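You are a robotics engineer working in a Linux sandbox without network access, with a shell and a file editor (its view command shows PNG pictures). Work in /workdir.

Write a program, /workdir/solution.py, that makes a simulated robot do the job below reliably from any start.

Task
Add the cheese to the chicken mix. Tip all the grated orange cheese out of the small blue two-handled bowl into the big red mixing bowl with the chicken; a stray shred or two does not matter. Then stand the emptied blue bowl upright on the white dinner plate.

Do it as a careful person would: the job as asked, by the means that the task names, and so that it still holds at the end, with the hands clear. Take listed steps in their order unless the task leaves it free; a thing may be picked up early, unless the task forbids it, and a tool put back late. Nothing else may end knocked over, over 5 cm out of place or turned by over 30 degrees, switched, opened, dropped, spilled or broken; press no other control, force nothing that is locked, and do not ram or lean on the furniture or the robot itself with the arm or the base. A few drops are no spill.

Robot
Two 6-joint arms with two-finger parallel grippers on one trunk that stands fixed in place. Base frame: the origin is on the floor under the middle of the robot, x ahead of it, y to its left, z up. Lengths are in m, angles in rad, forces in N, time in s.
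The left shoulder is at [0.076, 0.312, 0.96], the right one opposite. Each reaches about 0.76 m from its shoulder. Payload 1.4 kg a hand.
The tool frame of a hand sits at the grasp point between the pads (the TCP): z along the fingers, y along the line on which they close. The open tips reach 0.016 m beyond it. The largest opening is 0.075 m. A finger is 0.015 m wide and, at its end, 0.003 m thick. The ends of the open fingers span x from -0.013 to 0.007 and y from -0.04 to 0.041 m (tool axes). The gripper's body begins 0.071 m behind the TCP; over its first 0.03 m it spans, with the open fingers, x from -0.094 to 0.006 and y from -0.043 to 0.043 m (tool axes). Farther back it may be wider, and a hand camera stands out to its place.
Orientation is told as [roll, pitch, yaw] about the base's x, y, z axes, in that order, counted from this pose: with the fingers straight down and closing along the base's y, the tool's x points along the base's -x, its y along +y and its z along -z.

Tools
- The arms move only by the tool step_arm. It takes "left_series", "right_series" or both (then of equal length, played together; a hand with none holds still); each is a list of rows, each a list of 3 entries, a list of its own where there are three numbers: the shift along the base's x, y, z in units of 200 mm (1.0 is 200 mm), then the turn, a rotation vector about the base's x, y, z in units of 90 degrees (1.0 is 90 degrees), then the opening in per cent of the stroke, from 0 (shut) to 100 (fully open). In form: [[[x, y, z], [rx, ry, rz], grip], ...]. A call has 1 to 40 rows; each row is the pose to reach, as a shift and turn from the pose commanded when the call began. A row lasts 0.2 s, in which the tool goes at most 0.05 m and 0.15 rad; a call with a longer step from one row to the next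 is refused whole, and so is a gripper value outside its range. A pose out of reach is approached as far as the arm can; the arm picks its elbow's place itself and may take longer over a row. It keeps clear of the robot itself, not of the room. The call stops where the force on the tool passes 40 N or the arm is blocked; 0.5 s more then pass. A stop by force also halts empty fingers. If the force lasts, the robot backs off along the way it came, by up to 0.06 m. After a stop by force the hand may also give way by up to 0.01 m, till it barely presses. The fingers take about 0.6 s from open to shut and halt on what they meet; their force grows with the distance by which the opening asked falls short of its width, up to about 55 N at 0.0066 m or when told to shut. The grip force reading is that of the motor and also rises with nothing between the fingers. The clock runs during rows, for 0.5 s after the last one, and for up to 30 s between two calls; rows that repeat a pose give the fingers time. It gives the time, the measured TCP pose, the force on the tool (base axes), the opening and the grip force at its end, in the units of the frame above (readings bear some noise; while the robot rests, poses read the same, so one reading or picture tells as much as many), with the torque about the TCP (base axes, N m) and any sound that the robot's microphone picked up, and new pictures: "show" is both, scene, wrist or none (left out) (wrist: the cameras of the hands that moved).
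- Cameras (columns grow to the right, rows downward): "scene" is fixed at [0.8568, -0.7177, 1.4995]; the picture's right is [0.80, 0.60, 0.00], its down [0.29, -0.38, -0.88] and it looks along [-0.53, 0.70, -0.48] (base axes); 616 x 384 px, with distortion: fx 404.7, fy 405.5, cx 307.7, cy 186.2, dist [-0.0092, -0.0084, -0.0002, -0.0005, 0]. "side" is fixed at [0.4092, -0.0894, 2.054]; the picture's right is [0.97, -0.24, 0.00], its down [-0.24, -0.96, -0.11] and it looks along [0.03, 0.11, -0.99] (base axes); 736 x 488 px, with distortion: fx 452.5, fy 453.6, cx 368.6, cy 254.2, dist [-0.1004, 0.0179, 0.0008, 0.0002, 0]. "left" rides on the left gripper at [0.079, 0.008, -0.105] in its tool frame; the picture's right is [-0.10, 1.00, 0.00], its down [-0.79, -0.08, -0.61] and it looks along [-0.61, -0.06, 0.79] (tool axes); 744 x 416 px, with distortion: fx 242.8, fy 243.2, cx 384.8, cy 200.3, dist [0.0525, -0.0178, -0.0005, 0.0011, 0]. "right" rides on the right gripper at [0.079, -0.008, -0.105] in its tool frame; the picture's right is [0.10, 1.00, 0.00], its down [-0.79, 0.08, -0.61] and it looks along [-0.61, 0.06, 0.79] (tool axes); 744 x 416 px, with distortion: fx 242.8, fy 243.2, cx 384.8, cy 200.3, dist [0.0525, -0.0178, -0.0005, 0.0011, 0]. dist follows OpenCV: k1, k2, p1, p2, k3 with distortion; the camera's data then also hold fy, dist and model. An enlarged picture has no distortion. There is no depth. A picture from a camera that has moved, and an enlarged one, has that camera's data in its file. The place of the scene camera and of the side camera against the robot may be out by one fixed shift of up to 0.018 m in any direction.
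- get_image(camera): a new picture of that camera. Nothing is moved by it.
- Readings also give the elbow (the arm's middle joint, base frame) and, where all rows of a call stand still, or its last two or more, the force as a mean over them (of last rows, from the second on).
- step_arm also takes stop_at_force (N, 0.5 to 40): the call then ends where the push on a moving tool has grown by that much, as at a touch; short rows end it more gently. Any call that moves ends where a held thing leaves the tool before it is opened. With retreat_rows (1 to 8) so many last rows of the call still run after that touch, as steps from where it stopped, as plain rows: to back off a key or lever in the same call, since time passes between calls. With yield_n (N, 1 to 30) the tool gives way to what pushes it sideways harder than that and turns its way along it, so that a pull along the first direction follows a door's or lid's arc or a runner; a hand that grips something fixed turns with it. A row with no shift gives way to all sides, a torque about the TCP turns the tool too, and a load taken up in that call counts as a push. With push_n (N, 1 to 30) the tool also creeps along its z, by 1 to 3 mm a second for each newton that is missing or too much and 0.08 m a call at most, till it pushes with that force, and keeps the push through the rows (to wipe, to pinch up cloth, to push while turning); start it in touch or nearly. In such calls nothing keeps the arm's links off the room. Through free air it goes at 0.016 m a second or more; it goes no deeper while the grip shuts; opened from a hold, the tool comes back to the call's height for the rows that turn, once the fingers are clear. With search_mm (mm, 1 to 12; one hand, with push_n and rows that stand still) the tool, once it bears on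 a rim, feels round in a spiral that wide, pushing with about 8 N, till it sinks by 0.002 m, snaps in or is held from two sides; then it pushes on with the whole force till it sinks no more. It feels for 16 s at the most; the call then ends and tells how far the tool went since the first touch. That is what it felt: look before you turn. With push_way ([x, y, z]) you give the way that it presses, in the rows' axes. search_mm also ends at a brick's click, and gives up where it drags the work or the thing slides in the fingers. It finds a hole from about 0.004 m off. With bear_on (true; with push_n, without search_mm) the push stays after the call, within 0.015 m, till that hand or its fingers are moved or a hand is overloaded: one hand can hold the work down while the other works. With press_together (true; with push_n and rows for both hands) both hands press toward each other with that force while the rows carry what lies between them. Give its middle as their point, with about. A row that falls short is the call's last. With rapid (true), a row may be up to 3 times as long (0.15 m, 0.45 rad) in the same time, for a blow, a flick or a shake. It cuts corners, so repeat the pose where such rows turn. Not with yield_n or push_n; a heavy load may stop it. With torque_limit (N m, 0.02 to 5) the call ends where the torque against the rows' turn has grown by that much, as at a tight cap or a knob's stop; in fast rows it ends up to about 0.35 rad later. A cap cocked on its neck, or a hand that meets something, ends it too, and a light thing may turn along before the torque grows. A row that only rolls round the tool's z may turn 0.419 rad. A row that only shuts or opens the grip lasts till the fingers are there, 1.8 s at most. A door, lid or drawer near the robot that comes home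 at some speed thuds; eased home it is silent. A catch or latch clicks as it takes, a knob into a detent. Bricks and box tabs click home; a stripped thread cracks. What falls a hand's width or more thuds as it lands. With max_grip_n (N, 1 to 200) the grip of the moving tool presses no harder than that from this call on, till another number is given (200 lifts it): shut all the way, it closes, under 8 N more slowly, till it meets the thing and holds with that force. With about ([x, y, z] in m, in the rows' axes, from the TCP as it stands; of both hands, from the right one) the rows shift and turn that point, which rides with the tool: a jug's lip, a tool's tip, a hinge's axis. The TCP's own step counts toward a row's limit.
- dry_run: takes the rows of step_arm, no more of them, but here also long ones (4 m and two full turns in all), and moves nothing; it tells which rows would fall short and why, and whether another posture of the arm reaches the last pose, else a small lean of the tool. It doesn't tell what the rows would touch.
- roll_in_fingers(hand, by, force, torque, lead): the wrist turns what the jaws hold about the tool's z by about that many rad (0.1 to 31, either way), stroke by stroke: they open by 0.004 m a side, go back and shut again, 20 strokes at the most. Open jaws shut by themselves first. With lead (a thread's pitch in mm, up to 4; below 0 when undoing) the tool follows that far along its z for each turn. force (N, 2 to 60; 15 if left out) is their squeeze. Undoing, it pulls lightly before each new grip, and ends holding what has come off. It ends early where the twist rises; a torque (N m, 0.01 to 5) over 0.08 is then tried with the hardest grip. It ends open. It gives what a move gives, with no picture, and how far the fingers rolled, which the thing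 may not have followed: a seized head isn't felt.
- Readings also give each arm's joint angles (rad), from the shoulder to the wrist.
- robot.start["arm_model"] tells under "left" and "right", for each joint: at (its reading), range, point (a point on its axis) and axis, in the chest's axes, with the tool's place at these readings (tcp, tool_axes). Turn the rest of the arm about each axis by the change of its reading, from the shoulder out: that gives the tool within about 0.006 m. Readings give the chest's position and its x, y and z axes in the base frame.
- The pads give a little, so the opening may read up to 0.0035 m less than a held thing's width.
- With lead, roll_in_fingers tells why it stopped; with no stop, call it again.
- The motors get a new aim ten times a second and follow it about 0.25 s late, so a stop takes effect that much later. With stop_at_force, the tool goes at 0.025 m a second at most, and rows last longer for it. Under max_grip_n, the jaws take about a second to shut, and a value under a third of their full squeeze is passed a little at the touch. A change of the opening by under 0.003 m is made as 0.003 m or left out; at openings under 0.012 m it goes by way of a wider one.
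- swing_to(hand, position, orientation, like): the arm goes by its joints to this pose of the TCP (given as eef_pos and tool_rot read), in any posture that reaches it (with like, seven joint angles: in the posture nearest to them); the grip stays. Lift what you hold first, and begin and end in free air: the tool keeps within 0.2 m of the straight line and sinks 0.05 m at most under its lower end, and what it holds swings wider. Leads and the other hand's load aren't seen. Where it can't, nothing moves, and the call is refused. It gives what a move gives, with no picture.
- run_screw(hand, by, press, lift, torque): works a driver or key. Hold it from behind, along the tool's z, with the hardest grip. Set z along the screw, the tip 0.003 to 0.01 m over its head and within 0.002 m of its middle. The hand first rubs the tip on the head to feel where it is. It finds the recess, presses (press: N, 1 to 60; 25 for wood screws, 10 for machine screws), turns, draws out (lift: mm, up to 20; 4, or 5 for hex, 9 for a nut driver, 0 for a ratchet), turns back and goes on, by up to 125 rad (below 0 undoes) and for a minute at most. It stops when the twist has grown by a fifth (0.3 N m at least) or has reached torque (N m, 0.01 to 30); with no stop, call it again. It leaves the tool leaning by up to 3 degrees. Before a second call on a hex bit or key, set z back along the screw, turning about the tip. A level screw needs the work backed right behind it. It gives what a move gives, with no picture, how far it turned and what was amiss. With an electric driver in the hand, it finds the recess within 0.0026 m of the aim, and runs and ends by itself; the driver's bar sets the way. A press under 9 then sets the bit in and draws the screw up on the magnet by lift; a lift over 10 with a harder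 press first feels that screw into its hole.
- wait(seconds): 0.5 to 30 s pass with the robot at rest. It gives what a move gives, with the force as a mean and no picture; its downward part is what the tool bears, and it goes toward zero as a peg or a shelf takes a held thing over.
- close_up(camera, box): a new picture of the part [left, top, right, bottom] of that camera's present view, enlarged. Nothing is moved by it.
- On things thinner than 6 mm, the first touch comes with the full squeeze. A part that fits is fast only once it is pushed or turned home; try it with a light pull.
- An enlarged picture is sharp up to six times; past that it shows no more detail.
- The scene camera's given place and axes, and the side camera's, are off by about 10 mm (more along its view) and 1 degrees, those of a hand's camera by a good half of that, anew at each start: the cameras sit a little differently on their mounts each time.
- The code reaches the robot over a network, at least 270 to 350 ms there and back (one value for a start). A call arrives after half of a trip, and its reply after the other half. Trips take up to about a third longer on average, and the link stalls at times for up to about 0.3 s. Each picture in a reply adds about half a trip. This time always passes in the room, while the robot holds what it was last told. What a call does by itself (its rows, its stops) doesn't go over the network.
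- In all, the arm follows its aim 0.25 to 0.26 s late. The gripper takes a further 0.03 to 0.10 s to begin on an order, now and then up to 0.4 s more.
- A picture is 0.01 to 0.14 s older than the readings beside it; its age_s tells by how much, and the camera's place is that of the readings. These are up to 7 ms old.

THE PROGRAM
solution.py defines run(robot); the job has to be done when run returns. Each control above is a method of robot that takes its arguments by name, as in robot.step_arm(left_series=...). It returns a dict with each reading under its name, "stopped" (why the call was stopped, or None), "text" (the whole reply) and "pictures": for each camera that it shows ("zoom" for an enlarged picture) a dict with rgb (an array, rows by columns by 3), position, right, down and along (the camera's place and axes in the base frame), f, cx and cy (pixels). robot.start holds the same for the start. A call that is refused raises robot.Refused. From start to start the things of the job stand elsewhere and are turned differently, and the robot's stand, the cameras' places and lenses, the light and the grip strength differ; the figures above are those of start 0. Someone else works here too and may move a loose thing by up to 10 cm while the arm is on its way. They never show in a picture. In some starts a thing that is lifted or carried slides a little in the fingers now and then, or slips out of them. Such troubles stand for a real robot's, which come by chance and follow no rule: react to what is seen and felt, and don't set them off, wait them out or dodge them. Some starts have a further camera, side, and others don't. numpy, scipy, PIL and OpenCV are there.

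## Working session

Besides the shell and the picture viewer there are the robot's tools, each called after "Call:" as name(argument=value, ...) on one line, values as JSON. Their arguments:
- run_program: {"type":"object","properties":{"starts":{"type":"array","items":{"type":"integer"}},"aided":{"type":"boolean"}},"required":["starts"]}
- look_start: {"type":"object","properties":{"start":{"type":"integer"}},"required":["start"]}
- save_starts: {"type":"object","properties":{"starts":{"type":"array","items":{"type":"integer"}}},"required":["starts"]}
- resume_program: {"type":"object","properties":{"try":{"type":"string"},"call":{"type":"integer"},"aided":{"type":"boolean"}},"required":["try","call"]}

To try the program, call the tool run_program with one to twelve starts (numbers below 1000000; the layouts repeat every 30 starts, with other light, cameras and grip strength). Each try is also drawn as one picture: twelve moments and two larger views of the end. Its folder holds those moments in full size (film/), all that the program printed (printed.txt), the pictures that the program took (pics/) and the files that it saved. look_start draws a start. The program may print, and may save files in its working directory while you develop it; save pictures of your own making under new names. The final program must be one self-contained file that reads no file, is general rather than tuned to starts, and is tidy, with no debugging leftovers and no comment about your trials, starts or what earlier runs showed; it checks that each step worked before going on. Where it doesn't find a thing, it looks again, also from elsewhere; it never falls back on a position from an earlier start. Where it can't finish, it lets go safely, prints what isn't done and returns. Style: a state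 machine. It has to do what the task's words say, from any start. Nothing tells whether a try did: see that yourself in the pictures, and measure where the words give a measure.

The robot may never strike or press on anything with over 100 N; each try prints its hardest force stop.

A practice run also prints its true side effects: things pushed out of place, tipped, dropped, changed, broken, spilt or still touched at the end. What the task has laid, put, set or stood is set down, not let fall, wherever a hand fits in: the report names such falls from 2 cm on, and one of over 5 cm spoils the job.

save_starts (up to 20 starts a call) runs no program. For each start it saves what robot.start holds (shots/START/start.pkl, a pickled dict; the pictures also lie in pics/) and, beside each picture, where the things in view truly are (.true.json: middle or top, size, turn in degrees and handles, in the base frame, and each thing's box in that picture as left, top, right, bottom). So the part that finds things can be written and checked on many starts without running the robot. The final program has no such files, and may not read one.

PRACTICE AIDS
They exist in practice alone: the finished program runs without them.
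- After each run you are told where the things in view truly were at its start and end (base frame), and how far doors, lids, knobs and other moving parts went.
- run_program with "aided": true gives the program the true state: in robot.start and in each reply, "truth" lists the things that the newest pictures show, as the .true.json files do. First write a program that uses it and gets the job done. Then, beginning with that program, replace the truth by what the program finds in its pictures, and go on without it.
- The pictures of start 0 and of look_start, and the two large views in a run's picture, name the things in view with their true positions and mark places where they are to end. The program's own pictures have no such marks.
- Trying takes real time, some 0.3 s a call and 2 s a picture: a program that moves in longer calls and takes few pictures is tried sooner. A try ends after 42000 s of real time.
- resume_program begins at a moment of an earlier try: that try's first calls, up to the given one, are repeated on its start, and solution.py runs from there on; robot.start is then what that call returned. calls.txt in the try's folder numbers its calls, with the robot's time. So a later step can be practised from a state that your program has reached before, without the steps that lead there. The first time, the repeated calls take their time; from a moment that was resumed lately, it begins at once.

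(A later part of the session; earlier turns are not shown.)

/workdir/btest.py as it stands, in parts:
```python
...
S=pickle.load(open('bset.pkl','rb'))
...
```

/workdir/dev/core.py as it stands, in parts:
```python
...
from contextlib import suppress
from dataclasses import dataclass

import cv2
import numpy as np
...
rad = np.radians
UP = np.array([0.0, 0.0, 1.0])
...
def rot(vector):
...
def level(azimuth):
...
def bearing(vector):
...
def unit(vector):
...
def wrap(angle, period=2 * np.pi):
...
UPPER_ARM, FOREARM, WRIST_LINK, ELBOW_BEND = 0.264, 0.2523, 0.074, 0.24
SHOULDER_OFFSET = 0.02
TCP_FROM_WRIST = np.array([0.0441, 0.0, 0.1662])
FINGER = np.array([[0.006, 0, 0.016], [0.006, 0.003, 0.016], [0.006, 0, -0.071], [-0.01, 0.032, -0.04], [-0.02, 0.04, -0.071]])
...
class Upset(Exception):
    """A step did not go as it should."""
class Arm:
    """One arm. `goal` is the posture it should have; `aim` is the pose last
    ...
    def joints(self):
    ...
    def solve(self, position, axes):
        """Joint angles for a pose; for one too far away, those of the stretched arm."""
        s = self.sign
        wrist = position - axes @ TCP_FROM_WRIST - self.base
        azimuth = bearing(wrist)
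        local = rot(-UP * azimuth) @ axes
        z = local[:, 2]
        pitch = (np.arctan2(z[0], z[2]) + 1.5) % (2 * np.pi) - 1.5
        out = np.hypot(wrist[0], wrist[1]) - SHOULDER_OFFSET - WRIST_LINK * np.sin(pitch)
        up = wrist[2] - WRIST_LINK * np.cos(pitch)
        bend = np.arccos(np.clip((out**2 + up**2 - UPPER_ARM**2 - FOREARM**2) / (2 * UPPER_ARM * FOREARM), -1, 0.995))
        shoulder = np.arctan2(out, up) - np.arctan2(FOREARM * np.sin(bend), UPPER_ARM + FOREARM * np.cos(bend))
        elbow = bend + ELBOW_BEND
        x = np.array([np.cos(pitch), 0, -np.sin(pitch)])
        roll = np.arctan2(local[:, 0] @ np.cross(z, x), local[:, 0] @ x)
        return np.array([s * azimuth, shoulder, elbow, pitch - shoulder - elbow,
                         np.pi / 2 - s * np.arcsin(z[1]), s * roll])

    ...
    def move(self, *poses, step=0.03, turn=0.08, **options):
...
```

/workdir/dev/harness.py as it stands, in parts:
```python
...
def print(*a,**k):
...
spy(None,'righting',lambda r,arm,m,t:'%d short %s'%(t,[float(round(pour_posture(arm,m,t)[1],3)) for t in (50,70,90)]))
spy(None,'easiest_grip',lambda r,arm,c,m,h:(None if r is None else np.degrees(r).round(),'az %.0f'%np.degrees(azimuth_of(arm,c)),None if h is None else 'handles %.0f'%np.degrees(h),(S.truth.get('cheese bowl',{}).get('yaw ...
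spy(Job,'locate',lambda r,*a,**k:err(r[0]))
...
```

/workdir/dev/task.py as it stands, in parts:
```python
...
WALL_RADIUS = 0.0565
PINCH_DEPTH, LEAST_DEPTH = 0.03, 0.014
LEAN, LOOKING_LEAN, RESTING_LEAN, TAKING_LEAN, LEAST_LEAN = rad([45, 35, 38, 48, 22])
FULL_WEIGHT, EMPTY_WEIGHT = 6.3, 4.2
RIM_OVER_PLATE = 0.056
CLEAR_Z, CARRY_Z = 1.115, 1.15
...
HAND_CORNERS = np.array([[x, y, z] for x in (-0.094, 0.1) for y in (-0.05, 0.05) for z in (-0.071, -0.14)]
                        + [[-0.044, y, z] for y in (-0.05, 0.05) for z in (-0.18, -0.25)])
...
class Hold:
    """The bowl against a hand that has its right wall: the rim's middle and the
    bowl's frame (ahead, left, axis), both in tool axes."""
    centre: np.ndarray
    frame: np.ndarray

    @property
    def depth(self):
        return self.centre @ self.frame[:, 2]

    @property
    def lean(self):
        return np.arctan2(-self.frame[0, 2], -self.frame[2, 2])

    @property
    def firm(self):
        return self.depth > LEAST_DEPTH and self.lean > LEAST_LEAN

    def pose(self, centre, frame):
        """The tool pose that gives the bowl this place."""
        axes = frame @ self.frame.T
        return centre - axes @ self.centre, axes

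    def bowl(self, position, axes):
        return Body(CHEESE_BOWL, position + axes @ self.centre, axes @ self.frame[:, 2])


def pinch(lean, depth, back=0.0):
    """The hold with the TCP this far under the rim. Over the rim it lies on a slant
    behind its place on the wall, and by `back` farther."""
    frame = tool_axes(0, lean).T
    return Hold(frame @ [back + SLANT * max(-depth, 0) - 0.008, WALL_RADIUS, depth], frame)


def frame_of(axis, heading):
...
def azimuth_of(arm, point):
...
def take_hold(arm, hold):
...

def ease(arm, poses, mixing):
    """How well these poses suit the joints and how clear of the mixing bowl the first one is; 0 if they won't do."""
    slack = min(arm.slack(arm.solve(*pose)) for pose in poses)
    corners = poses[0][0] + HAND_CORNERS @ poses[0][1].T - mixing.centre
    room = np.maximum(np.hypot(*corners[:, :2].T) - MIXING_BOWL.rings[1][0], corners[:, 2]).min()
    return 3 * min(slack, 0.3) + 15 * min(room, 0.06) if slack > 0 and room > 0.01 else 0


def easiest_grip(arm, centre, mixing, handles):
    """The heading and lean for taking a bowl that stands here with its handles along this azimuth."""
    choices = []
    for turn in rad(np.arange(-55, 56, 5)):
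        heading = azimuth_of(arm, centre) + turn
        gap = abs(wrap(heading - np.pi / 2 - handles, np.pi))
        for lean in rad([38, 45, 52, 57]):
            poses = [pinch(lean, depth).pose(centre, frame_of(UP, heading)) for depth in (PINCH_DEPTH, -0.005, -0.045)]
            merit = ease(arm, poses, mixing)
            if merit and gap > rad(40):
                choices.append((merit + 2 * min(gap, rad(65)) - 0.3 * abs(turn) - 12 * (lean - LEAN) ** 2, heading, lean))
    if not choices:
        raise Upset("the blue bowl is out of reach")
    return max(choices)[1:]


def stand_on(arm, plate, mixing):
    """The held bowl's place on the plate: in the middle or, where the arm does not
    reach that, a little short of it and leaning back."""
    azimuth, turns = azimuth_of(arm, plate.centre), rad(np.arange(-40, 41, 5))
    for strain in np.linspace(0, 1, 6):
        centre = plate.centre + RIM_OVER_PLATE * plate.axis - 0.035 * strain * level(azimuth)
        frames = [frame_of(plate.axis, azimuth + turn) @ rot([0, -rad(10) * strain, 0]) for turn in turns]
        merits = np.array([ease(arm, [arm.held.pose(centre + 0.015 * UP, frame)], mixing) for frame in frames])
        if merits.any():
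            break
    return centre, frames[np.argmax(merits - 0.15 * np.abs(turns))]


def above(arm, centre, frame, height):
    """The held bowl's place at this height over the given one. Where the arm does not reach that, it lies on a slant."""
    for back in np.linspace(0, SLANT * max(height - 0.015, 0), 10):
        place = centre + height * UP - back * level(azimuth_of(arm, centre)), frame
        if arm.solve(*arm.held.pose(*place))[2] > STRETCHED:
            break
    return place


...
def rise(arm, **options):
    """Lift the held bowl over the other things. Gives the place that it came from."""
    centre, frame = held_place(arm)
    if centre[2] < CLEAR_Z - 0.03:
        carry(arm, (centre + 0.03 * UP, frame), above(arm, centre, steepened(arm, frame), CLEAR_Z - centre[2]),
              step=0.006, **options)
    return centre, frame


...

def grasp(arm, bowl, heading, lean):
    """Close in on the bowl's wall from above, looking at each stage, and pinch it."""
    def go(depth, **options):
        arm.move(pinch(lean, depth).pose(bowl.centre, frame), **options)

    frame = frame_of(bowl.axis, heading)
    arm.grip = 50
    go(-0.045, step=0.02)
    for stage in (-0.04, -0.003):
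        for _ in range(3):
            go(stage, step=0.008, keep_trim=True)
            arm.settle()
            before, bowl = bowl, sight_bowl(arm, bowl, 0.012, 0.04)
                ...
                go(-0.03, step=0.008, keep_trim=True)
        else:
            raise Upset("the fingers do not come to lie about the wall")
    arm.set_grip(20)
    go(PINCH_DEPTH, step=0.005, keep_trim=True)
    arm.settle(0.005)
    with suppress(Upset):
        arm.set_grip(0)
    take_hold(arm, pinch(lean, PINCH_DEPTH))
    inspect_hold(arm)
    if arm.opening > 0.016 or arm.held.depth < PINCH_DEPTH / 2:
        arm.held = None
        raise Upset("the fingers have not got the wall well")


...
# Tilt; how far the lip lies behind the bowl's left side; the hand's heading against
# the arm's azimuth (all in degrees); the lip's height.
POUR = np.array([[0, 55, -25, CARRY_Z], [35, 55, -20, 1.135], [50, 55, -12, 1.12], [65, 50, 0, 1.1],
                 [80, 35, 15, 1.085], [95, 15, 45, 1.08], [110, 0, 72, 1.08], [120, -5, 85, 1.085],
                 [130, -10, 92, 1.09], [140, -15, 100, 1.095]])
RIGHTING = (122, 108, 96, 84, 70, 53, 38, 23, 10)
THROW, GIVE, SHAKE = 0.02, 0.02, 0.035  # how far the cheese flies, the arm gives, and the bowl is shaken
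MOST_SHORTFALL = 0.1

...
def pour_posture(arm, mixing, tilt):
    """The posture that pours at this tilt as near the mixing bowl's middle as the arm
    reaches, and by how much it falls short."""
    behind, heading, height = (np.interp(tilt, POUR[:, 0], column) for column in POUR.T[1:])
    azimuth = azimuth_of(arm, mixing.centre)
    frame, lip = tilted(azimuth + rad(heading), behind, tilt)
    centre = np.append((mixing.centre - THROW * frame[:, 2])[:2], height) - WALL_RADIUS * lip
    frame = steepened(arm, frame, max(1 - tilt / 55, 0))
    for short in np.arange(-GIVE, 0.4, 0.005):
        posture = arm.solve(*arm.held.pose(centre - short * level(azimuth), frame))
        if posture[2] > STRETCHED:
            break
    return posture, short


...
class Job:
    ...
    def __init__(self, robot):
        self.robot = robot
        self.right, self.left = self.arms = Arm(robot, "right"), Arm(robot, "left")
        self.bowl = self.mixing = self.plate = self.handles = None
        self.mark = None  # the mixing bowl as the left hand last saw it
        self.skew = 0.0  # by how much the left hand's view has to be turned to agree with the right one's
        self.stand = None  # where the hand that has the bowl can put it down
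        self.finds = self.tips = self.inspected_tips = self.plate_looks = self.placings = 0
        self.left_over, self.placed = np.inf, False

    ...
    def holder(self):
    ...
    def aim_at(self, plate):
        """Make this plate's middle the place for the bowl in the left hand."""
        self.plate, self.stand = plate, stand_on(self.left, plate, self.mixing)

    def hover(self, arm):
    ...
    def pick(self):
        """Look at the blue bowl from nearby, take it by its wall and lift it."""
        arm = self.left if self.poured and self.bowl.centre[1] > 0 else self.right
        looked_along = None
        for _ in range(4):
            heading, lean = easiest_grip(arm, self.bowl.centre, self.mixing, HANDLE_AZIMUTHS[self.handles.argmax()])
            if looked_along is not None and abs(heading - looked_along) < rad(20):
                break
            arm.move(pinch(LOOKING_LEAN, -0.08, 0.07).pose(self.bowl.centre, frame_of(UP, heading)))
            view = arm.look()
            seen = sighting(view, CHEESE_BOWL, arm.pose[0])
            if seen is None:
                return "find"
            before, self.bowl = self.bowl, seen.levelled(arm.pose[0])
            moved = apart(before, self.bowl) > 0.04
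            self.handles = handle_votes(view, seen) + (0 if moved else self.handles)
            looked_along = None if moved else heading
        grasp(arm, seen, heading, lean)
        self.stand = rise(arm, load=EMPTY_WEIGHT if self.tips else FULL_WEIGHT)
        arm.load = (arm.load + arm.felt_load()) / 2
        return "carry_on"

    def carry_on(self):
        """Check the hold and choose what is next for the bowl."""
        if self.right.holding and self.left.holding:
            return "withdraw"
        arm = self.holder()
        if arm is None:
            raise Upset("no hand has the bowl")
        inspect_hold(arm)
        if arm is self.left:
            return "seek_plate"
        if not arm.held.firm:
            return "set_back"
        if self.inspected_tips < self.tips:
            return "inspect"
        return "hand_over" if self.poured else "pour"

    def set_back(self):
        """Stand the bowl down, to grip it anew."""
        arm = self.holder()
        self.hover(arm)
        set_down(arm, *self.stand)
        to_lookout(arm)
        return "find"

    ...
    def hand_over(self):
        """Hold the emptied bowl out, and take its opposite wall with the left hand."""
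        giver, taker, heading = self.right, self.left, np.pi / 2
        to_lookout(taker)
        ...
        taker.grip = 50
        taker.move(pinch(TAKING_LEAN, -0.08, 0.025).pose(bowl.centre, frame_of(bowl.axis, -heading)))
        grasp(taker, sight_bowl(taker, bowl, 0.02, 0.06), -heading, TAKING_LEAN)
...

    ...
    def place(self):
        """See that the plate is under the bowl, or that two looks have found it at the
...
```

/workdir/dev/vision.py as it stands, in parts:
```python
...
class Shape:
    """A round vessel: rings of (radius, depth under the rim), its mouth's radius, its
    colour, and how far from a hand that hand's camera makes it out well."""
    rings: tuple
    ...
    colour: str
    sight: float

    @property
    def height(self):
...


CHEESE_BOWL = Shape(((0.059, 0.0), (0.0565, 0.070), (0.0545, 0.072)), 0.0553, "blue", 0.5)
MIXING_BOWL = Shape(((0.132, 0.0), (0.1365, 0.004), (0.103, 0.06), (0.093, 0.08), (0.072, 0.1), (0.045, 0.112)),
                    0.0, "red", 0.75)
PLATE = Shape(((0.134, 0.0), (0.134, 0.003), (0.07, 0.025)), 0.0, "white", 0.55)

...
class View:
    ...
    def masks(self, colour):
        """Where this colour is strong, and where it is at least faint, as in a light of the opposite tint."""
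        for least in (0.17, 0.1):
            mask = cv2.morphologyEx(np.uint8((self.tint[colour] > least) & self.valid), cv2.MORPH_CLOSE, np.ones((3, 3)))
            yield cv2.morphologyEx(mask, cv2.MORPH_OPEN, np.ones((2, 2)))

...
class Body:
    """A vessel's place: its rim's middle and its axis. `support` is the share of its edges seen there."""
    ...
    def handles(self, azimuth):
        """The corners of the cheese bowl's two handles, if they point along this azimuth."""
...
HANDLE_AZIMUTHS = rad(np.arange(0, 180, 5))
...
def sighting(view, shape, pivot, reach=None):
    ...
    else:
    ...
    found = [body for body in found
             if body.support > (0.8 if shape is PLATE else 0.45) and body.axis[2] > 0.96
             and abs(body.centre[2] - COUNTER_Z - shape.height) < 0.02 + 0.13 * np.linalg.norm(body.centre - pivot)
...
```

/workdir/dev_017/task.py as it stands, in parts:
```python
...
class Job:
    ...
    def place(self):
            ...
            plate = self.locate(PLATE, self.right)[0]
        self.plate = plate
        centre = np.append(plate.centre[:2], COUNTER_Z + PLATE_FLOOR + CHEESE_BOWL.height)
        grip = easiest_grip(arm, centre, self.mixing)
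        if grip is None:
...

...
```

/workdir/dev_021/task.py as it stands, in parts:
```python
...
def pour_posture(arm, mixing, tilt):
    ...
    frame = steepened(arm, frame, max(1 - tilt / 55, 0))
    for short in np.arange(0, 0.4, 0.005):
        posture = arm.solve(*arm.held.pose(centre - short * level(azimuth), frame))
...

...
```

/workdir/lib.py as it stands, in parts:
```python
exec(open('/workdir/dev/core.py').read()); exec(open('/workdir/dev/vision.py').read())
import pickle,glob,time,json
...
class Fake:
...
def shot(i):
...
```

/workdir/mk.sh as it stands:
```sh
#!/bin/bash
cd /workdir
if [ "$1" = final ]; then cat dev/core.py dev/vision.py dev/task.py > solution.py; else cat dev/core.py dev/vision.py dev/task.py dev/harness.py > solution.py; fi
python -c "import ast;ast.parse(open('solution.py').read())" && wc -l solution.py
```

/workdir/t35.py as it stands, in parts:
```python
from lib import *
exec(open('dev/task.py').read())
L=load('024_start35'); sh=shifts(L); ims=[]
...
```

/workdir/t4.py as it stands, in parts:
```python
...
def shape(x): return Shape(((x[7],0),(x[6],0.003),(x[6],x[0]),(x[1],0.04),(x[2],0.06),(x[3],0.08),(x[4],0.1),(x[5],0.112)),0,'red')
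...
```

```bash
cd /workdir && cp -r dev dev_024 && python - <<'E'
s=open('dev/core.py').read()
s=s.replace("from dataclasses import dataclass\n","from dataclasses import dataclass\nfrom itertools import product\n")
s=s.replace("SHOULDER_OFFSET = 0.02\n","SHOULDER_OFFSET, FULL_REACH = 0.02, 0.5157\n")
s=s.replace('''        """Joint angles for a pose; for one too far away, those of the stretched arm."""''','''        """Joint angles for a pose; for one too far away, those of the arm stretched toward it at its height."""''')
s=s.replace('''        up = wrist[2] - WRIST_LINK * np.cos(pitch)
''','''        up = wrist[2] - WRIST_LINK * np.cos(pitch)
        out = min(out, np.sqrt(max(FULL_REACH**2 - up**2, 0)))
''')
open('dev/core.py','w').write(s)

s=open('dev/vision.py').read()
s=s.replace('''    """A round vessel: rings of (radius, depth under the rim), its mouth's radius, its
    colour, and how far from a hand that hand's camera makes it out well."""''','''    """A round vessel: rings of (radius, depth under the rim), its mouth's radius, its colour, how
    far from a hand that hand's camera makes it out, and the share of its edges that a true one shows."""''')
s=s.replace("    sight: float\n","    sight: float\n    least_support: float\n")
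s=s.replace('"blue", 0.5)','"blue", 0.5, 0.45)').replace('"red", 0.75)','"red", 0.75, 0.65)').replace('"white", 0.55)','"white", 0.55, 0.8)')
s=s.replace("body.support > (0.8 if shape is PLATE else 0.45) and","body.support > shape.least_support and")
s=s.replace('''        """Where this colour is strong, and where it is at least faint, as in a light of the opposite tint."""
        for least in (0.17, 0.1):
            mask = cv2.morphologyEx(np.uint8((self.tint[colour] > least) & self.valid), cv2.MORPH_CLOSE, np.ones((3, 3)))
''','''        """Where this colour is strong; and where it is at least faint, with highlights bridged."""
        for least, gap in ((0.17, 3), (0.1, 7)):
            mask = cv2.morphologyEx(np.uint8((self.tint[colour] > least) & self.valid), cv2.MORPH_CLOSE, np.ones((gap, gap)))
''')
open('dev/vision.py','w').write(s)

s=open('dev/task.py').read()
def rep(a,b):
    global s
    assert s.count(a)==1,(s.count(a),a)
    s=s.replace(a,b)
rep("LEAN, LOOKING_LEAN, RESTING_LEAN, TAKING_LEAN, LEAST_LEAN = rad([45, 35, 38, 48, 22])\n","LEAN, RESTING_LEAN, TAKING_LEAN, LEAST_LEAN = rad([45, 38, 48, 22])\nRIGHT_WALL, LEFT_WALL = 1, -1\n")
rep('''    """The bowl against a hand that has its right wall: the rim's middle and the
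    bowl's frame (ahead, left, axis), both in tool axes."""''','''    """The bowl against a hand that has its wall: the rim's middle and the bowl's
    frame (ahead, left, axis), both in tool axes."""''')
rep('''    def firm(self):
        return self.depth > LEAST_DEPTH and self.lean > LEAST_LEAN
''','''    def fit(self):
        """Whether it will do for pouring and for handing over: deep, leant, and on the right wall."""
        return self.depth > LEAST_DEPTH and self.lean > LEAST_LEAN and self.centre[1] > 0
''')
s=s.replace("held.firm","held.fit")
rep("def pinch(lean, depth, back=0.0):","def pinch(lean, depth, wall=RIGHT_WALL, back=0.0):")
rep("- 0.008, WALL_RADIUS, depth]","- 0.008, wall * WALL_RADIUS, depth]")
a=s.index('def ease('); b=s.index('def above(')
s=s[:a]+'''def ease(arm, poses, mixing):
    """How well these poses suit the joints and how clear of the mixing bowl the first one is; -inf if they won't do."""
    slack = min(arm.slack(arm.solve(*pose)) for pose in poses)
    corners = poses[0][0] + HAND_CORNERS @ poses[0][1].T - mixing.centre
    room = np.maximum(np.hypot(*corners[:, :2].T) - MIXING_BOWL.rings[1][0], corners[:, 2]).min()
    return 0.6 * np.log(min(slack, 0.3) + 0.01) + 15 * min(room, 0.06) if slack > 0 and room > 0.01 else -np.inf


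def easiest_grip(arm, bowl, mixing, handles):
    """The heading, lean and wall for taking a bowl with its handles along this azimuth.
    The left wall serves only to turn a bowl that stands awkwardly."""
    choices = []
    walls = (RIGHT_WALL, LEFT_WALL) if arm.side == "right" else (RIGHT_WALL,)
    for turn, lean, wall in product(rad(np.arange(-60, 61, 5)), rad([38, 45, 52, 57]), walls):
        heading = azimuth_of(arm, bowl.centre) + turn
        gap = abs(wrap(heading - np.pi / 2 - handles, np.pi))
        if gap > rad(40):
            poses = [pinch(lean, depth, wall).pose(bowl.centre, frame_of(bowl.axis, heading)) for depth in (PINCH_DEPTH, -0.045)]
            costs = 0.3 * abs(turn) + 12 * (lean - LEAN) ** 2 + 0.7 * (wall == LEFT_WALL)
            choices.append((ease(arm, poses, mixing) + 2 * min(gap, rad(60)) - costs, heading, lean, wall))
    merit, *grip = max(choices)
    if merit == -np.inf:
        raise Upset("the blue bowl is out of reach")
    return grip


def looking_pose(arm, bowl, heading, wall):
    """A pose from which the hand sees the bowl from nearby, as steep as suits the joints."""
    poses = [pinch(lean, -0.08, wall, 0.07).pose(bowl.centre, frame_of(UP, heading)) for lean in rad([35, 42, 50])]
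    return max(poses, key=lambda pose: min(arm.slack(arm.solve(*pose)), 0.2))


def stand_at(arm, centre, axis, mixing):
    """The held bowl's place for standing here or, where the arm does not reach that, a little short and leaning back."""
    azimuth, turns = azimuth_of(arm, centre), rad(np.arange(-40, 41, 5))
    for strain in np.linspace(0, 1, 6):
        short = centre - 0.035 * strain * level(azimuth)
        frames = [frame_of(axis, azimuth + turn) @ rot([0, -rad(10) * strain, 0]) for turn in turns]
        merits = np.array([ease(arm, [arm.held.pose(short + 0.015 * UP, frame)], mixing) for frame in frames])
        if merits.max() > -np.inf:
            break
    return short, frames[np.argmax(np.maximum(merits, -9) - 0.7 * np.abs(turns))]


'''+s[b:]
rep('''def grasp(arm, bowl, heading, lean):
    """Close in on the bowl's wall from above, looking at each stage, and pinch it."""
    def go(depth, **options):
        arm.move(pinch(lean, depth).pose(bowl.centre, frame), **options)
''','''def grasp(arm, bowl, heading, lean, wall=RIGHT_WALL):
    """Close in on the bowl's wall from above, looking at each stage, and pinch it."""
    def go(depth, **options):
        pose = pinch(lean, depth, wall).pose(bowl.centre, frame)
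        if np.linalg.norm(arm.place(arm.solve(*pose))[0] - pose[0]) > 0.01:
            raise Upset("the bowl's wall is out of reach")
        arm.move(pose, **options)
''')
rep("take_hold(arm, pinch(lean, PINCH_DEPTH))","take_hold(arm, pinch(lean, PINCH_DEPTH, wall))")
rep('''    """Lift the held bowl over the other things. Gives the place that it came from."""''','''    """Lift the held bowl over the other things."""''')
rep('''              step=0.006, **options)
    return centre, frame
''','''              step=0.006, **options)
''')
rep('''(all in degrees); the lip's height.
POUR = np.array([[0, 55, -25, CARRY_Z], [35, 55, -20, 1.135], [50, 55, -12, 1.12], [65, 50, 0, 1.1],
                 [80, 35, 15, 1.085], [95, 15, 45, 1.08], [110, 0, 72, 1.08], [120, -5, 85, 1.085],
                 [130, -10, 92, 1.09], [140, -15, 100, 1.095]])''','''(all in degrees); the lip's height over the mixing bowl's rim.
POUR = np.array([[0, 55, -25, 0.13], [35, 55, -20, 0.12], [50, 55, -12, 0.108], [65, 50, 0, 0.09],
                 [80, 35, 15, 0.075], [95, 15, 45, 0.068], [110, 0, 72, 0.066], [120, -5, 85, 0.067],
                 [130, -10, 92, 0.069], [140, -15, 100, 0.073]])''')
rep("THROW, GIVE, SHAKE = 0.02, 0.02, 0.035  # how far the cheese flies, the arm gives, and the bowl is shaken\n","THROW, SHAKE = 0.045, 0.035\n")
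rep("np.arange(-GIVE, 0.4, 0.005)","np.arange(0, 0.4, 0.005)")
rep("    centre = np.append((mixing.centre - THROW * frame[:, 2])[:2], height) - WALL_RADIUS * lip\n","    centre = mixing.centre - THROW * frame[:, 2] * [1, 1, 0] + height * UP - WALL_RADIUS * lip\n")
rep("        self.plate, self.stand = plate, stand_on(self.left, plate, self.mixing)\n","        self.plate = plate\n        self.stand = stand_at(self.left, plate.centre + RIM_OVER_PLATE * plate.axis, plate.axis, self.mixing)\n")
rep('''            heading, lean = easiest_grip(arm, self.bowl.centre, self.mixing, HANDLE_AZIMUTHS[self.handles.argmax()])
            if looked_along is not None and abs(heading - looked_along) < rad(20):
                break
            arm.move(pinch(LOOKING_LEAN, -0.08, 0.07).pose(self.bowl.centre, frame_of(UP, heading)))
''','''            heading, lean, wall = easiest_grip(arm, self.bowl, self.mixing, HANDLE_AZIMUTHS[self.handles.argmax()])
            if looked_along is not None and abs(heading - looked_along) < rad(20):
                break
            arm.move(looking_pose(arm, self.bowl, heading, wall))
''')
rep('''        grasp(arm, seen, heading, lean)
        self.stand = rise(arm, load=EMPTY_WEIGHT if self.tips else FULL_WEIGHT)
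''','''        grasp(arm, self.bowl, heading, lean, wall)
        self.bowl = arm.held.bowl(*arm.pose)
        rise(arm, load=EMPTY_WEIGHT if self.tips else FULL_WEIGHT)
''')
rep('''        """Stand the bowl down, to grip it anew."""
        arm = self.holder()
''','''        """Stand the bowl down, turned so that it is easy to grip anew."""
        arm = self.holder()
        if arm is self.right:
            self.stand = stand_at(arm, self.bowl.centre, self.bowl.axis, self.mixing)
''')
rep('''        self.stand = None  # where the hand that has the bowl can put it down
''','''        self.stand = None  # where the bowl is to be put down
''')
rep("pinch(TAKING_LEAN, -0.08, 0.025)","pinch(TAKING_LEAN, -0.08, back=0.025)")
open('dev/task.py','w').write(s)
s=open('dev/harness.py').read()
s=s.replace("(None if r is None else np.degrees(r).round(),'az %.0f'%np.degrees(azimuth_of(arm,c))","(np.degrees(r[:2]).round(),r[2],'az %.0f'%np.degrees(azimuth_of(arm,c.centre))")
open('dev/harness.py','w').write(s)
E
cat > t37.py <<'E'
from lib import *
exec(open('dev/task.py').read())
rng=np.random.default_rng(1); out=[]; t0=time.time()
for i in range(30):
    s,th=shot(i); A=Arm(Fake(s),'right')
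    B0=np.array(th['cheese bowl']['centre'])+[0,0,0.036]; M=Body(MIXING_BOWL,np.append(th['mixing bowl']['centre'][:2],1.022),UP)
    door=[t['centre'][0] for n,t in th.items() if 'door' in n]+[t['centre'][0]-0.199 for n,t in th.items() if 'drawer' in n]
    for k in range(7):
        while True:
            B=B0+(rng.uniform(0.05,0.1)*level(rng.uniform(0,6.3)) if k>1 else 0)
            if k<2 or (door[0]+0.02<B[0]<door[0]+0.18 and np.linalg.norm((B-M.centre)[:2])>0.21): break
        H=rad(th['cheese bowl']['yaw']+90); e=rng.normal(0,0.06,2); b=Body(CHEESE_BOWL,B+[0,0,-0.17*e[0]],unit(np.append(e,1))); A.load=0; A.held=None
        def plan(H):
            h,lean,w=easiest_grip(A,b,M,H); ps=[pinch(lean,d,w).pose(b.centre,frame_of(b.axis,h)) for d in (0.03,-0.045)]
            c=ps[0][0]+HAND_CORNERS@ps[0][1].T-M.centre; room=np.maximum(np.hypot(*c[:,:2].T)-0.1365,c[:,2]).min()
            return h,lean,w,min(A.slack(A.solve(*p)) for p in ps),np.degrees(abs(wrap(h-np.pi/2-H,np.pi))),room,A.slack(A.solve(*looking_pose(A,b,h,w)))
        f=lambda p:'turn %.0f lean %.0f wall %d slack %.2f gap %.0f room %.3f look %.2f'%(np.degrees(p[0]-azimuth_of(A,b.centre)),np.degrees(p[1]),*p[2:])
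        try: p=plan(H)
        except Upset: print(i,k,'NONE',B); continue
        out.append((k>1,)+p[2:]); msg=''
        if p[2]<0:
            take_hold(A,pinch(p[1]-rad(4),0.03,-1)); A.load=6.3; c,fr=stand_at(A,b.centre,b.axis,M); h2=bearing(fr[:,0]); A.load=0; sh=np.linalg.norm(c-b.centre); b.centre=c
            msg=' -> set at %.0f short %.3f -> '%(np.degrees(h2-azimuth_of(A,c)),sh)+f(plan(H+h2-p[0]))
        if p[2]<0 or p[3]<0.1 or p[6]<0.08: print(i,k,'d %.2f'%np.linalg.norm(B-A.base),f(p),msg)
o=np.array(out); print(len(o),'left wall',(o[:,1]<0)[o[:,0]==0].mean(),(o[:,1]<0)[o[:,0]==1].mean(),np.percentile(o[:,2:],[0,5,20,50],axis=0),time.time()-t0)
E
python t37.py
```

```text
3 3 d 0.45 turn -60 lean 45 wall 1 slack 0.41 gap 58 room 0.129 look -0.00 
3 6 d 0.39 turn -55 lean 45 wall 1 slack 0.62 gap 60 room 0.191 look -0.05 
7 3 d 0.61 turn 40 lean 52 wall -1 slack 0.51 gap 62 room 0.107 look 0.32  -> set at 0 short 0.000 -> turn 0 lean 52 wall 1 slack 0.55 gap 62 room 0.196 look 0.36
7 4 d 0.60 turn 40 lean 45 wall -1 slack 0.26 gap 61 room 0.109 look 0.34  -> set at 20 short 0.000 -> turn 15 lean 52 wall 1 slack 0.37 gap 56 room 0.205 look 0.49
16 6 d 0.48 turn -60 lean 45 wall 1 slack 0.30 gap 58 room 0.095 look 0.07 
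18 1 d 0.49 turn 50 lean 52 wall 1 slack 0.29 gap 59 room 0.157 look -0.01 
18 3 d 0.52 turn -60 lean 45 wall 1 slack 0.41 gap 57 room 0.125 look -0.06 
18 5 d 0.54 turn -60 lean 52 wall 1 slack 0.26 gap 49 room 0.078 look 0.03 
22 0 d 0.46 turn -60 lean 45 wall 1 slack 0.31 gap 54 room 0.115 look 0.06 
22 1 d 0.46 turn 50 lean 45 wall 1 slack 0.33 gap 56 room 0.245 look -0.05 
22 3 d 0.55 turn -60 lean 45 wall 1 slack 0.25 gap 55 room 0.119 look -0.11 
22 5 d 0.43 turn 50 lean 45 wall 1 slack 0.49 gap 63 room 0.173 look -0.04 
22 6 d 0.40 turn 50 lean 45 wall 1 slack 0.44 gap 61 room 0.179 look 0.08 
210 left wall 0.0 0.013333333333333334 [[ 0.2492 46.8259  0.0405 -0.1143]
 [ 0.3004 55.695   0.0864  0.0813]
 [ 0.4834 60.2073  0.1173  0.2456]
 [ 0.7469 62.6581  0.1734  0.4009]] 18.273406744003296
```

```bash
cd /workdir && python - <<'E'
s=open('dev/task.py').read()
a=s.index('def looking_pose('); b=s.index('def stand_at(')
s=s[:a]+'''def looking_pose(arm, bowl, heading, wall):
    """A pose from which the hand sees the bowl from nearby, as steep and as near this heading as suits the joints."""
    azimuth = azimuth_of(arm, bowl.centre)
    poses = [pinch(lean, -0.08, wall, 0.07).pose(bowl.centre, frame_of(UP, azimuth + share * (heading - azimuth)))
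             for share, lean in product((1.0, 0.7), rad([35, 42, 50]))]
    return max(poses, key=lambda pose: min(arm.slack(arm.solve(*pose)), 0.15))


'''+s[b:]
open('dev/task.py','w').write(s)
E
python t37.py; python btest.py | head -8; ./mk.sh; python - <<'E'
s=open('/workdir/solution.py').read()
s=s.replace('''    walls = (RIGHT_WALL, LEFT_WALL) if arm.side == "right" else (RIGHT_WALL,)
''','''    walls = (RIGHT_WALL,) if any(n=='set_back' for _,n in S.notes) else (LEFT_WALL,)
''')
open('/workdir/solution.py','w').write(s)
E
```

```text
7 3 d 0.61 turn 40 lean 52 wall -1 slack 0.51 gap 62 room 0.107 look 0.32  -> set at 0 short 0.000 -> turn 0 lean 52 wall 1 slack 0.55 gap 62 room 0.196 look 0.36
7 4 d 0.60 turn 40 lean 45 wall -1 slack 0.26 gap 61 room 0.109 look 0.34  -> set at 20 short 0.000 -> turn 15 lean 52 wall 1 slack 0.37 gap 56 room 0.205 look 0.49
210 left wall 0.0 0.013333333333333334 [[ 0.2492 46.8259  0.0405  0.1501]
 [ 0.3004 55.695   0.0864  0.1687]
 [ 0.4834 60.2073  0.1173  0.2399]
 [ 0.7469 62.6581  0.1734  0.3998]] 17.710606575012207
far 121 found 121 err med 21 max 42 sup [0.52 0.78 0.83] t 0.57
   missed []
   bad []
near 76 found 76 err med 8 max 26 sup [0.73 0.77 0.81] t 0.38
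   missed []
   bad []
other 62 found 0 err med 0 max 0 sup [1. 1. 1.] t 0.38
   bad []
1294 solution.py
```

Call:
run_program(starts=[15,7,33], aided=true)

```text
start 15: the program ran to its end; ended at 251 s after 110 calls; force stops 0; side effects: none; picture: runs/025_start15/film.png
truly, at the start (base frame, m): cheese bowl middle [0.605, -0.352, 0.946], turned 7.0 degrees; mixing bowl middle [0.62, -0.03, 0.966], turned -90.0 degrees; dinner plate middle [0.57, 0.27, 0.922], turned -90.0 degrees; top worktop unit drawer middle [0.658, 0.37, 0.78], slid to 0.0 (shut 0.0, open 0.475); spoon rest middle [0.737, -0.335, 0.917], turned -89.0 degrees; second worktop unit drawer middle [0.658, 0.37, 0.636], slid to 0.0 (shut 0.0, open 0.475); wooden spoon middle [0.737, -0.345, 0.922], turned -89.0 degrees
truly, at the end (base frame, m): cheese bowl middle [0.57, 0.27, 0.952], turned 103.0 degrees; mixing bowl middle [0.62, -0.03, 0.966], turned -90.0 degrees; dinner plate middle [0.57, 0.27, 0.922], turned -90.0 degrees
truly, parts that move: top worktop unit drawer slides from 0 (shut) to 475 (open) mm: 0 at the start, 0 to 0 on the way, 0 at the end; second worktop unit drawer slides from 0 (shut) to 475 (open) mm: 0 at the start, 0 to 0 on the way, 0 at the end
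states prepare survey find pick set_back find pick pour inspect hand_over withdraw seek_plate place check

start 7: the program ran to its end; ended at 232 s after 107 calls; force stops 0; side effects: none; picture: runs/025_start7/film.png
truly, at the start (base frame, m): cheese bowl middle [0.577, -0.277, 0.946], turned -22.0 degrees; mixing bowl middle [0.67, 0.02, 0.966], turned -90.0 degrees; dinner plate middle [0.62, 0.32, 0.922], turned -90.0 degrees; spoon rest middle [0.787, -0.285, 0.917], turned -89.0 degrees; wooden spoon middle [0.787, -0.295, 0.922], turned -89.0 degrees; right pan cupboard door middle [0.509, -0.453, 0.511], turned to 0.0 degrees (shut 0.0, open 108.0); top worktop unit drawer middle [0.708, 0.42, 0.78], slid to 0.0 (shut 0.0, open 0.475)
truly, at the end (base frame, m): cheese bowl middle [0.622, 0.318, 0.952], turned 108.0 degrees; mixing bowl middle [0.67, 0.02, 0.966], turned -90.0 degrees; dinner plate middle [0.62, 0.32, 0.922], turned -90.0 degrees
truly, parts that move: right pan cupboard door turns from 0 (shut) to 108 (open) degrees: 0 at the start, 0 to 0 on the way, 0 at the end; top worktop unit drawer slides from 0 (shut) to 475 (open) mm: 0 at the start, 0 to 0 on the way, 0 at the end; second worktop unit drawer slides from 0 (shut) to 475 (open) mm: 0 at the start, 0 to 0 on the way, 0 at the end
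states prepare survey find pick set_back find pick pour inspect hand_over withdraw seek_plate place check

start 33: the program ran to its end; ended at 240 s after 104 calls; force stops 0; side effects: none; picture: runs/025_start33/film.png
truly, at the start (base frame, m): cheese bowl middle [0.455, -0.303, 0.946], turned 172.0 degrees; mixing bowl middle [0.57, 0.02, 0.966], turned -90.0 degrees; dinner plate middle [0.501, 0.382, 0.922], turned -179.0 degrees; wooden spoon middle [0.687, -0.295, 0.922], turned -89.0 degrees; right pan cupboard door middle [0.409, -0.453, 0.511], turned to 0.0 degrees (shut 0.0, open 108.0); spoon rest middle [0.687, -0.285, 0.917], turned -89.0 degrees; top worktop unit drawer middle [0.608, 0.42, 0.78], slid to 0.0 (shut 0.0, open 0.475)
truly, at the end (base frame, m): cheese bowl middle [0.506, 0.38, 0.952], turned -69.0 degrees; mixing bowl middle [0.57, 0.02, 0.966], turned -90.0 degrees; dinner plate middle [0.501, 0.382, 0.922], turned -178.0 degrees
truly, parts that move: right pan cupboard door turns from 0 (shut) to 108 (open) degrees: 0 at the start, 0 to 0 on the way, 0 at the end; top worktop unit drawer slides from 0 (shut) to 475 (open) mm: 0 at the start, 0 to 0 on the way, 0 at the end; second worktop unit drawer slides from 0 (shut) to 475 (open) mm: 0 at the start, 0 to 0 on the way, 0 at the end
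states prepare survey find pick set_back find pick pour inspect hand_over withdraw seek_plate place check
```

```bash
cd /workdir && ./mk.sh && grep -c "S.notes) else" solution.py; grep -h -E "pile|cheese_in" runs/025*/detail.txt | tr '\n' ';'; grep -E "easiest|let_go r" runs/025_start15/detail.txt
```

```text
1294 solution.py
0
   73 cheese_in 5.170487248846991e-07;   pile side 2785 [-43 -18];   64 cheese_in 0.0;   pile side 2773 [  5 -14];   68 cheese_in 0.0;   pile side 3245 [-18  -8];   11 easiest_grip (array([54., 52.]), -1, 'az -6', 'handles 95', 97.0)
   13 easiest_grip (array([45., 45.]), -1, 'az -5', 'handles 95', 97.0)
   41 let_go r W -2.2 miss [5 0 5]
   46 easiest_grip (array([17., 52.]), 1, 'az -3', 'handles 50', 50.0)
   48 easiest_grip (array([22., 52.]), 1, 'az -3', 'handles 50', 50.0)
   94 let_go r W 0.6 miss [-2 -2 -2]
```

Call:
run_program(starts=[45,41,35,49,50,51,52,53], aided=true)

```text
start 45: the program ran to its end; ended at 187 s after 80 calls; force stops 0; side effects: none; picture: runs/026_start45/film.png
truly, at the start (base frame, m): cheese bowl middle [0.605, -0.352, 0.946], turned 7.0 degrees; mixing bowl middle [0.62, -0.03, 0.966], turned -90.0 degrees; dinner plate middle [0.57, 0.27, 0.922], turned -90.0 degrees; top worktop unit drawer middle [0.658, 0.37, 0.78], slid to 0.0 (shut 0.0, open 0.475); second worktop unit drawer middle [0.658, 0.37, 0.636], slid to 0.0 (shut 0.0, open 0.475); spoon rest middle [0.737, -0.335, 0.917], turned -89.0 degrees; wooden spoon middle [0.737, -0.345, 0.922], turned -89.0 degrees
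truly, at the end (base frame, m): cheese bowl middle [0.571, 0.268, 0.952], turned -132.0 degrees; mixing bowl middle [0.62, -0.03, 0.966], turned -90.0 degrees; dinner plate middle [0.57, 0.27, 0.922], turned -90.0 degrees
truly, parts that move: top worktop unit drawer slides from 0 (shut) to 475 (open) mm: 0 at the start, 0 to 0 on the way, 0 at the end; second worktop unit drawer slides from 0 (shut) to 475 (open) mm: 0 at the start, 0 to 0 on the way, 0 at the end
states prepare survey find pick pour inspect hand_over withdraw seek_plate place check

start 41: the program ran to its end; ended at 295 s after 137 calls; force stops 0; side effects: none; picture: runs/026_start41/film.png
truly, at the start (base frame, m): cheese bowl middle [0.432, -0.276, 0.946], turned -163.0 degrees; mixing bowl middle [0.52, -0.03, 0.966], turned -90.0 degrees; dinner plate middle [0.448, 0.289, 0.922], turned 102.0 degrees; top worktop unit drawer middle [0.558, 0.37, 0.78], slid to 0.0 (shut 0.0, open 0.475); wooden spoon middle [0.637, -0.345, 0.922], turned -89.0 degrees; spoon rest middle [0.637, -0.335, 0.917], turned -89.0 degrees
truly, at the end (base frame, m): cheese bowl middle [0.448, 0.288, 0.952], turned 76.0 degrees; mixing bowl middle [0.522, -0.026, 0.966], turned -89.0 degrees; dinner plate middle [0.448, 0.289, 0.922], turned 102.0 degrees; spoon rest middle [0.637, -0.335, 0.917], turned -89.0 degrees; wooden spoon middle [0.637, -0.345, 0.922], turned -89.0 degrees
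truly, parts that move: top worktop unit drawer slides from 0 (shut) to 475 (open) mm: 0 at the start, 0 to 0 on the way, 0 at the end; second worktop unit drawer slides from 0 (shut) to 475 (open) mm: 0 at the start, 0 to 0 on the way, 0 at the end
   !! 55 step_arm stopped in row 14 (right hand): the held thing left the tool; the commanded pose is now the measured one []
pick: stopped in row 14 (right hand): the held thing left the tool; the commanded pose is now the measured one
pick: the bowl is not where it was
states prepare survey find pick pour set_back find pick recover find pick recover find pick inspect hand_over withdraw seek_plate place check

start 35: the program ran to its end; ended at 218 s after 98 calls; force stops 0; side effects: none; picture: runs/026_start35/film.png
truly, at the start (base frame, m): cheese bowl middle [0.543, -0.324, 0.946], turned -170.0 degrees; mixing bowl middle [0.57, -0.03, 0.966], turned -90.0 degrees; dinner plate middle [0.491, 0.279, 0.922], turned -169.0 degrees; spoon rest middle [0.687, -0.335, 0.917], turned -89.0 degrees; wooden spoon middle [0.687, -0.345, 0.922], turned -89.0 degrees; right pan cupboard door middle [0.409, -0.503, 0.511], turned to 0.0 degrees (shut 0.0, open 108.0); left pan cupboard door middle [0.409, -0.077, 0.511], turned to 0.0 degrees (shut 0.0, open 108.0)
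truly, at the end (base frame, m): cheese bowl middle [0.494, 0.276, 0.952], turned -77.0 degrees; mixing bowl middle [0.57, -0.03, 0.966], turned -90.0 degrees; dinner plate middle [0.491, 0.279, 0.922], turned -169.0 degrees
truly, parts that move: right pan cupboard door turns from 0 (shut) to 108 (open) degrees: 0 at the start, 0 to 0 on the way, 0 at the end; left pan cupboard door turns from 0 (shut) to 108 (open) degrees: 0 at the start, 0 to 0 on the way, 0 at the end; top worktop unit drawer slides from 0 (shut) to 475 (open) mm: 0 at the start, 0 to 0 on the way, 0 at the end; second worktop unit drawer slides from 0 (shut) to 475 (open) mm: 0 at the start, 0 to 0 on the way, 0 at the end
   !! 28 step_arm stopped in row 20 (right hand): the held thing left the tool; the commanded pose is now the measured one []
pick: stopped in row 20 (right hand): the held thing left the tool; the commanded pose is now the measured one
states prepare survey find pick recover find pick pour inspect hand_over withdraw seek_plate place check

start 49: the program ran to its end; ended at 220 s after 95 calls; force stops 0; side effects: none; picture: runs/026_start49/film.png
truly, at the start (base frame, m): cheese bowl middle [0.502, -0.387, 0.946], turned 132.0 degrees; mixing bowl middle [0.474, -0.023, 0.966], turned 86.0 degrees; dinner plate middle [0.487, 0.336, 0.922], turned -12.0 degrees; right pan cupboard door middle [0.409, -0.503, 0.511], turned to 0.0 degrees (shut 0.0, open 108.0); wooden spoon middle [0.687, -0.345, 0.922], turned -89.0 degrees; ramekin middle [0.73, -0.575, 0.939], turned -90.0 degrees; spoon rest middle [0.687, -0.335, 0.917], turned -89.0 degrees
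truly, at the end (base frame, m): cheese bowl middle [0.493, 0.335, 0.952], turned -70.0 degrees; mixing bowl middle [0.474, -0.023, 0.966], turned 86.0 degrees; dinner plate middle [0.487, 0.336, 0.922], turned -12.0 degrees
truly, parts that move: right pan cupboard door turns from 0 (shut) to 108 (open) degrees: 0 at the start, 0 to 0 on the way, 0 at the end; top worktop unit drawer slides from 0 (shut) to 475 (open) mm: 0 at the start, 0 to 0 on the way, 0 at the end; second worktop unit drawer slides from 0 (shut) to 475 (open) mm: 0 at the start, 0 to 0 on the way, 0 at the end
   !! 25 step_arm stopped in row 10 (right hand): the held thing left the tool; the commanded pose is now the measured one []
pick: stopped in row 10 (right hand): the held thing left the tool; the commanded pose is now the measured one
states prepare survey find pick recover find pick pour inspect hand_over withdraw seek_plate place check

start 50: the program ran to its end; ended at 181 s after 77 calls; force stops 0; side effects: none; picture: runs/026_start50/film.png
truly, at the start (base frame, m): cheese bowl middle [0.583, -0.421, 0.946], turned -147.0 degrees; mixing bowl middle [0.64, -0.005, 0.966], turned -94.0 degrees; dinner plate middle [0.532, 0.365, 0.922], turned -175.0 degrees; top worktop unit drawer middle [0.658, 0.37, 0.78], slid to 0.0 (shut 0.0, open 0.475); right pan cupboard door middle [0.459, -0.503, 0.511], turned to 0.0 degrees (shut 0.0, open 108.0); wooden spoon middle [0.737, -0.345, 0.922], turned -89.0 degrees
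truly, at the end (base frame, m): cheese bowl middle [0.533, 0.368, 0.952], turned 75.0 degrees; mixing bowl middle [0.64, -0.005, 0.966], turned -94.0 degrees; dinner plate middle [0.532, 0.365, 0.922], turned -175.0 degrees
truly, parts that move: top worktop unit drawer slides from 0 (shut) to 475 (open) mm: 0 at the start, 0 to 0 on the way, 0 at the end; right pan cupboard door turns from 0 (shut) to 108 (open) degrees: 0 at the start, 0 to 0 on the way, 0 at the end; second worktop unit drawer slides from 0 (shut) to 475 (open) mm: 0 at the start, 0 to 0 on the way, 0 at the end
states prepare survey find pick pour inspect hand_over withdraw seek_plate place check

start 51: the program ran to its end; ended at 177 s after 75 calls; force stops 0; side effects: none; picture: runs/026_start51/film.png
truly, at the start (base frame, m): cheese bowl middle [0.555, -0.357, 0.946], turned 97.0 degrees; mixing bowl middle [0.67, -0.08, 0.966], turned -90.0 degrees; dinner plate middle [0.619, 0.23, 0.922], turned -89.0 degrees; top worktop unit drawer middle [0.708, 0.32, 0.78], slid to 0.0 (shut 0.0, open 0.475); right pan cupboard door middle [0.509, -0.553, 0.511], turned to 0.0 degrees (shut 0.0, open 108.0)
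truly, at the end (base frame, m): cheese bowl middle [0.624, 0.226, 0.952], turned -95.0 degrees; mixing bowl middle [0.67, -0.08, 0.966], turned -90.0 degrees; dinner plate middle [0.619, 0.23, 0.922], turned -89.0 degrees
truly, parts that move: top worktop unit drawer slides from 0 (shut) to 475 (open) mm: 0 at the start, 0 to 0 on the way, 0 at the end; right pan cupboard door turns from 0 (shut) to 108 (open) degrees: 0 at the start, 0 to 0 on the way, 0 at the end; second worktop unit drawer slides from 0 (shut) to 475 (open) mm: 0 at the start, 0 to 0 on the way, 0 at the end
states prepare survey find pick pour inspect hand_over withdraw seek_plate place check

start 52: the program ran to its end; ended at 218 s after 97 calls; force stops 0; side effects: none; picture: runs/026_start52/film.png
truly, at the start (base frame, m): cheese bowl middle [0.499, -0.438, 0.946], turned -23.0 degrees; mixing bowl middle [0.585, -0.065, 0.966], turned 0.0 degrees; dinner plate middle [0.505, 0.254, 0.922], turned -5.0 degrees; top worktop unit drawer middle [0.608, 0.32, 0.78], slid to 0.0 (shut 0.0, open 0.475); right pan cupboard door middle [0.409, -0.553, 0.511], turned to 0.0 degrees (shut 0.0, open 108.0); second worktop unit drawer middle [0.608, 0.32, 0.636], slid to 0.0 (shut 0.0, open 0.475); wooden spoon middle [0.687, -0.395, 0.922], turned -89.0 degrees; spoon rest middle [0.687, -0.385, 0.917], turned -89.0 degrees; ramekin middle [0.73, -0.625, 0.939], turned -90.0 degrees
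truly, at the end (base frame, m): cheese bowl middle [0.506, 0.252, 0.952], turned 96.0 degrees; mixing bowl middle [0.585, -0.065, 0.966], turned 0.0 degrees; dinner plate middle [0.505, 0.254, 0.922], turned -5.0 degrees
truly, parts that move: top worktop unit drawer slides from 0 (shut) to 475 (open) mm: 0 at the start, 0 to 0 on the way, 0 at the end; right pan cupboard door turns from 0 (shut) to 108 (open) degrees: 0 at the start, 0 to 0 on the way, 0 at the end; second worktop unit drawer slides from 0 (shut) to 475 (open) mm: 0 at the start, 0 to 0 on the way, 0 at the end
   !! 29 step_arm stopped in row 12 (right hand): the held thing left the tool; the commanded pose is now the measured one []
pick: stopped in row 12 (right hand): the held thing left the tool; the commanded pose is now the measured one
states prepare survey find pick recover find pick pour inspect hand_over withdraw seek_plate place check

start 53: the program ran to its end; ended at 277 s after 126 calls; force stops 0; side effects: none; picture: runs/026_start53/film.png
truly, at the start (base frame, m): cheese bowl middle [0.522, -0.22, 0.946], turned 100.0 degrees; mixing bowl middle [0.57, 0.02, 0.966], turned -90.0 degrees; dinner plate middle [0.487, 0.35, 0.922], turned 84.0 degrees; spoon rest middle [0.687, -0.285, 0.917], turned -89.0 degrees; wooden spoon middle [0.687, -0.295, 0.922], turned -89.0 degrees; right pan cupboard door middle [0.409, -0.453, 0.511], turned to 0.0 degrees (shut 0.0, open 108.0)
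truly, at the end (base frame, m): cheese bowl middle [0.491, 0.345, 0.952], turned -101.0 degrees; mixing bowl middle [0.57, 0.02, 0.966], turned -90.0 degrees; dinner plate middle [0.487, 0.35, 0.922], turned 84.0 degrees
truly, parts that move: right pan cupboard door turns from 0 (shut) to 108 (open) degrees: 0 at the start, 0 to 0 on the way, 0 at the end; top worktop unit drawer slides from 0 (shut) to 475 (open) mm: 0 at the start, 0 to 0 on the way, 0 at the end; second worktop unit drawer slides from 0 (shut) to 475 (open) mm: 0 at the start, 0 to 0 on the way, 0 at the end
hand_over: the fingers have not got the wall well
hand_over: the fingers have not got the wall well
states prepare survey find pick pour inspect hand_over recover hand_over recover hand_over withdraw seek_plate place check
```

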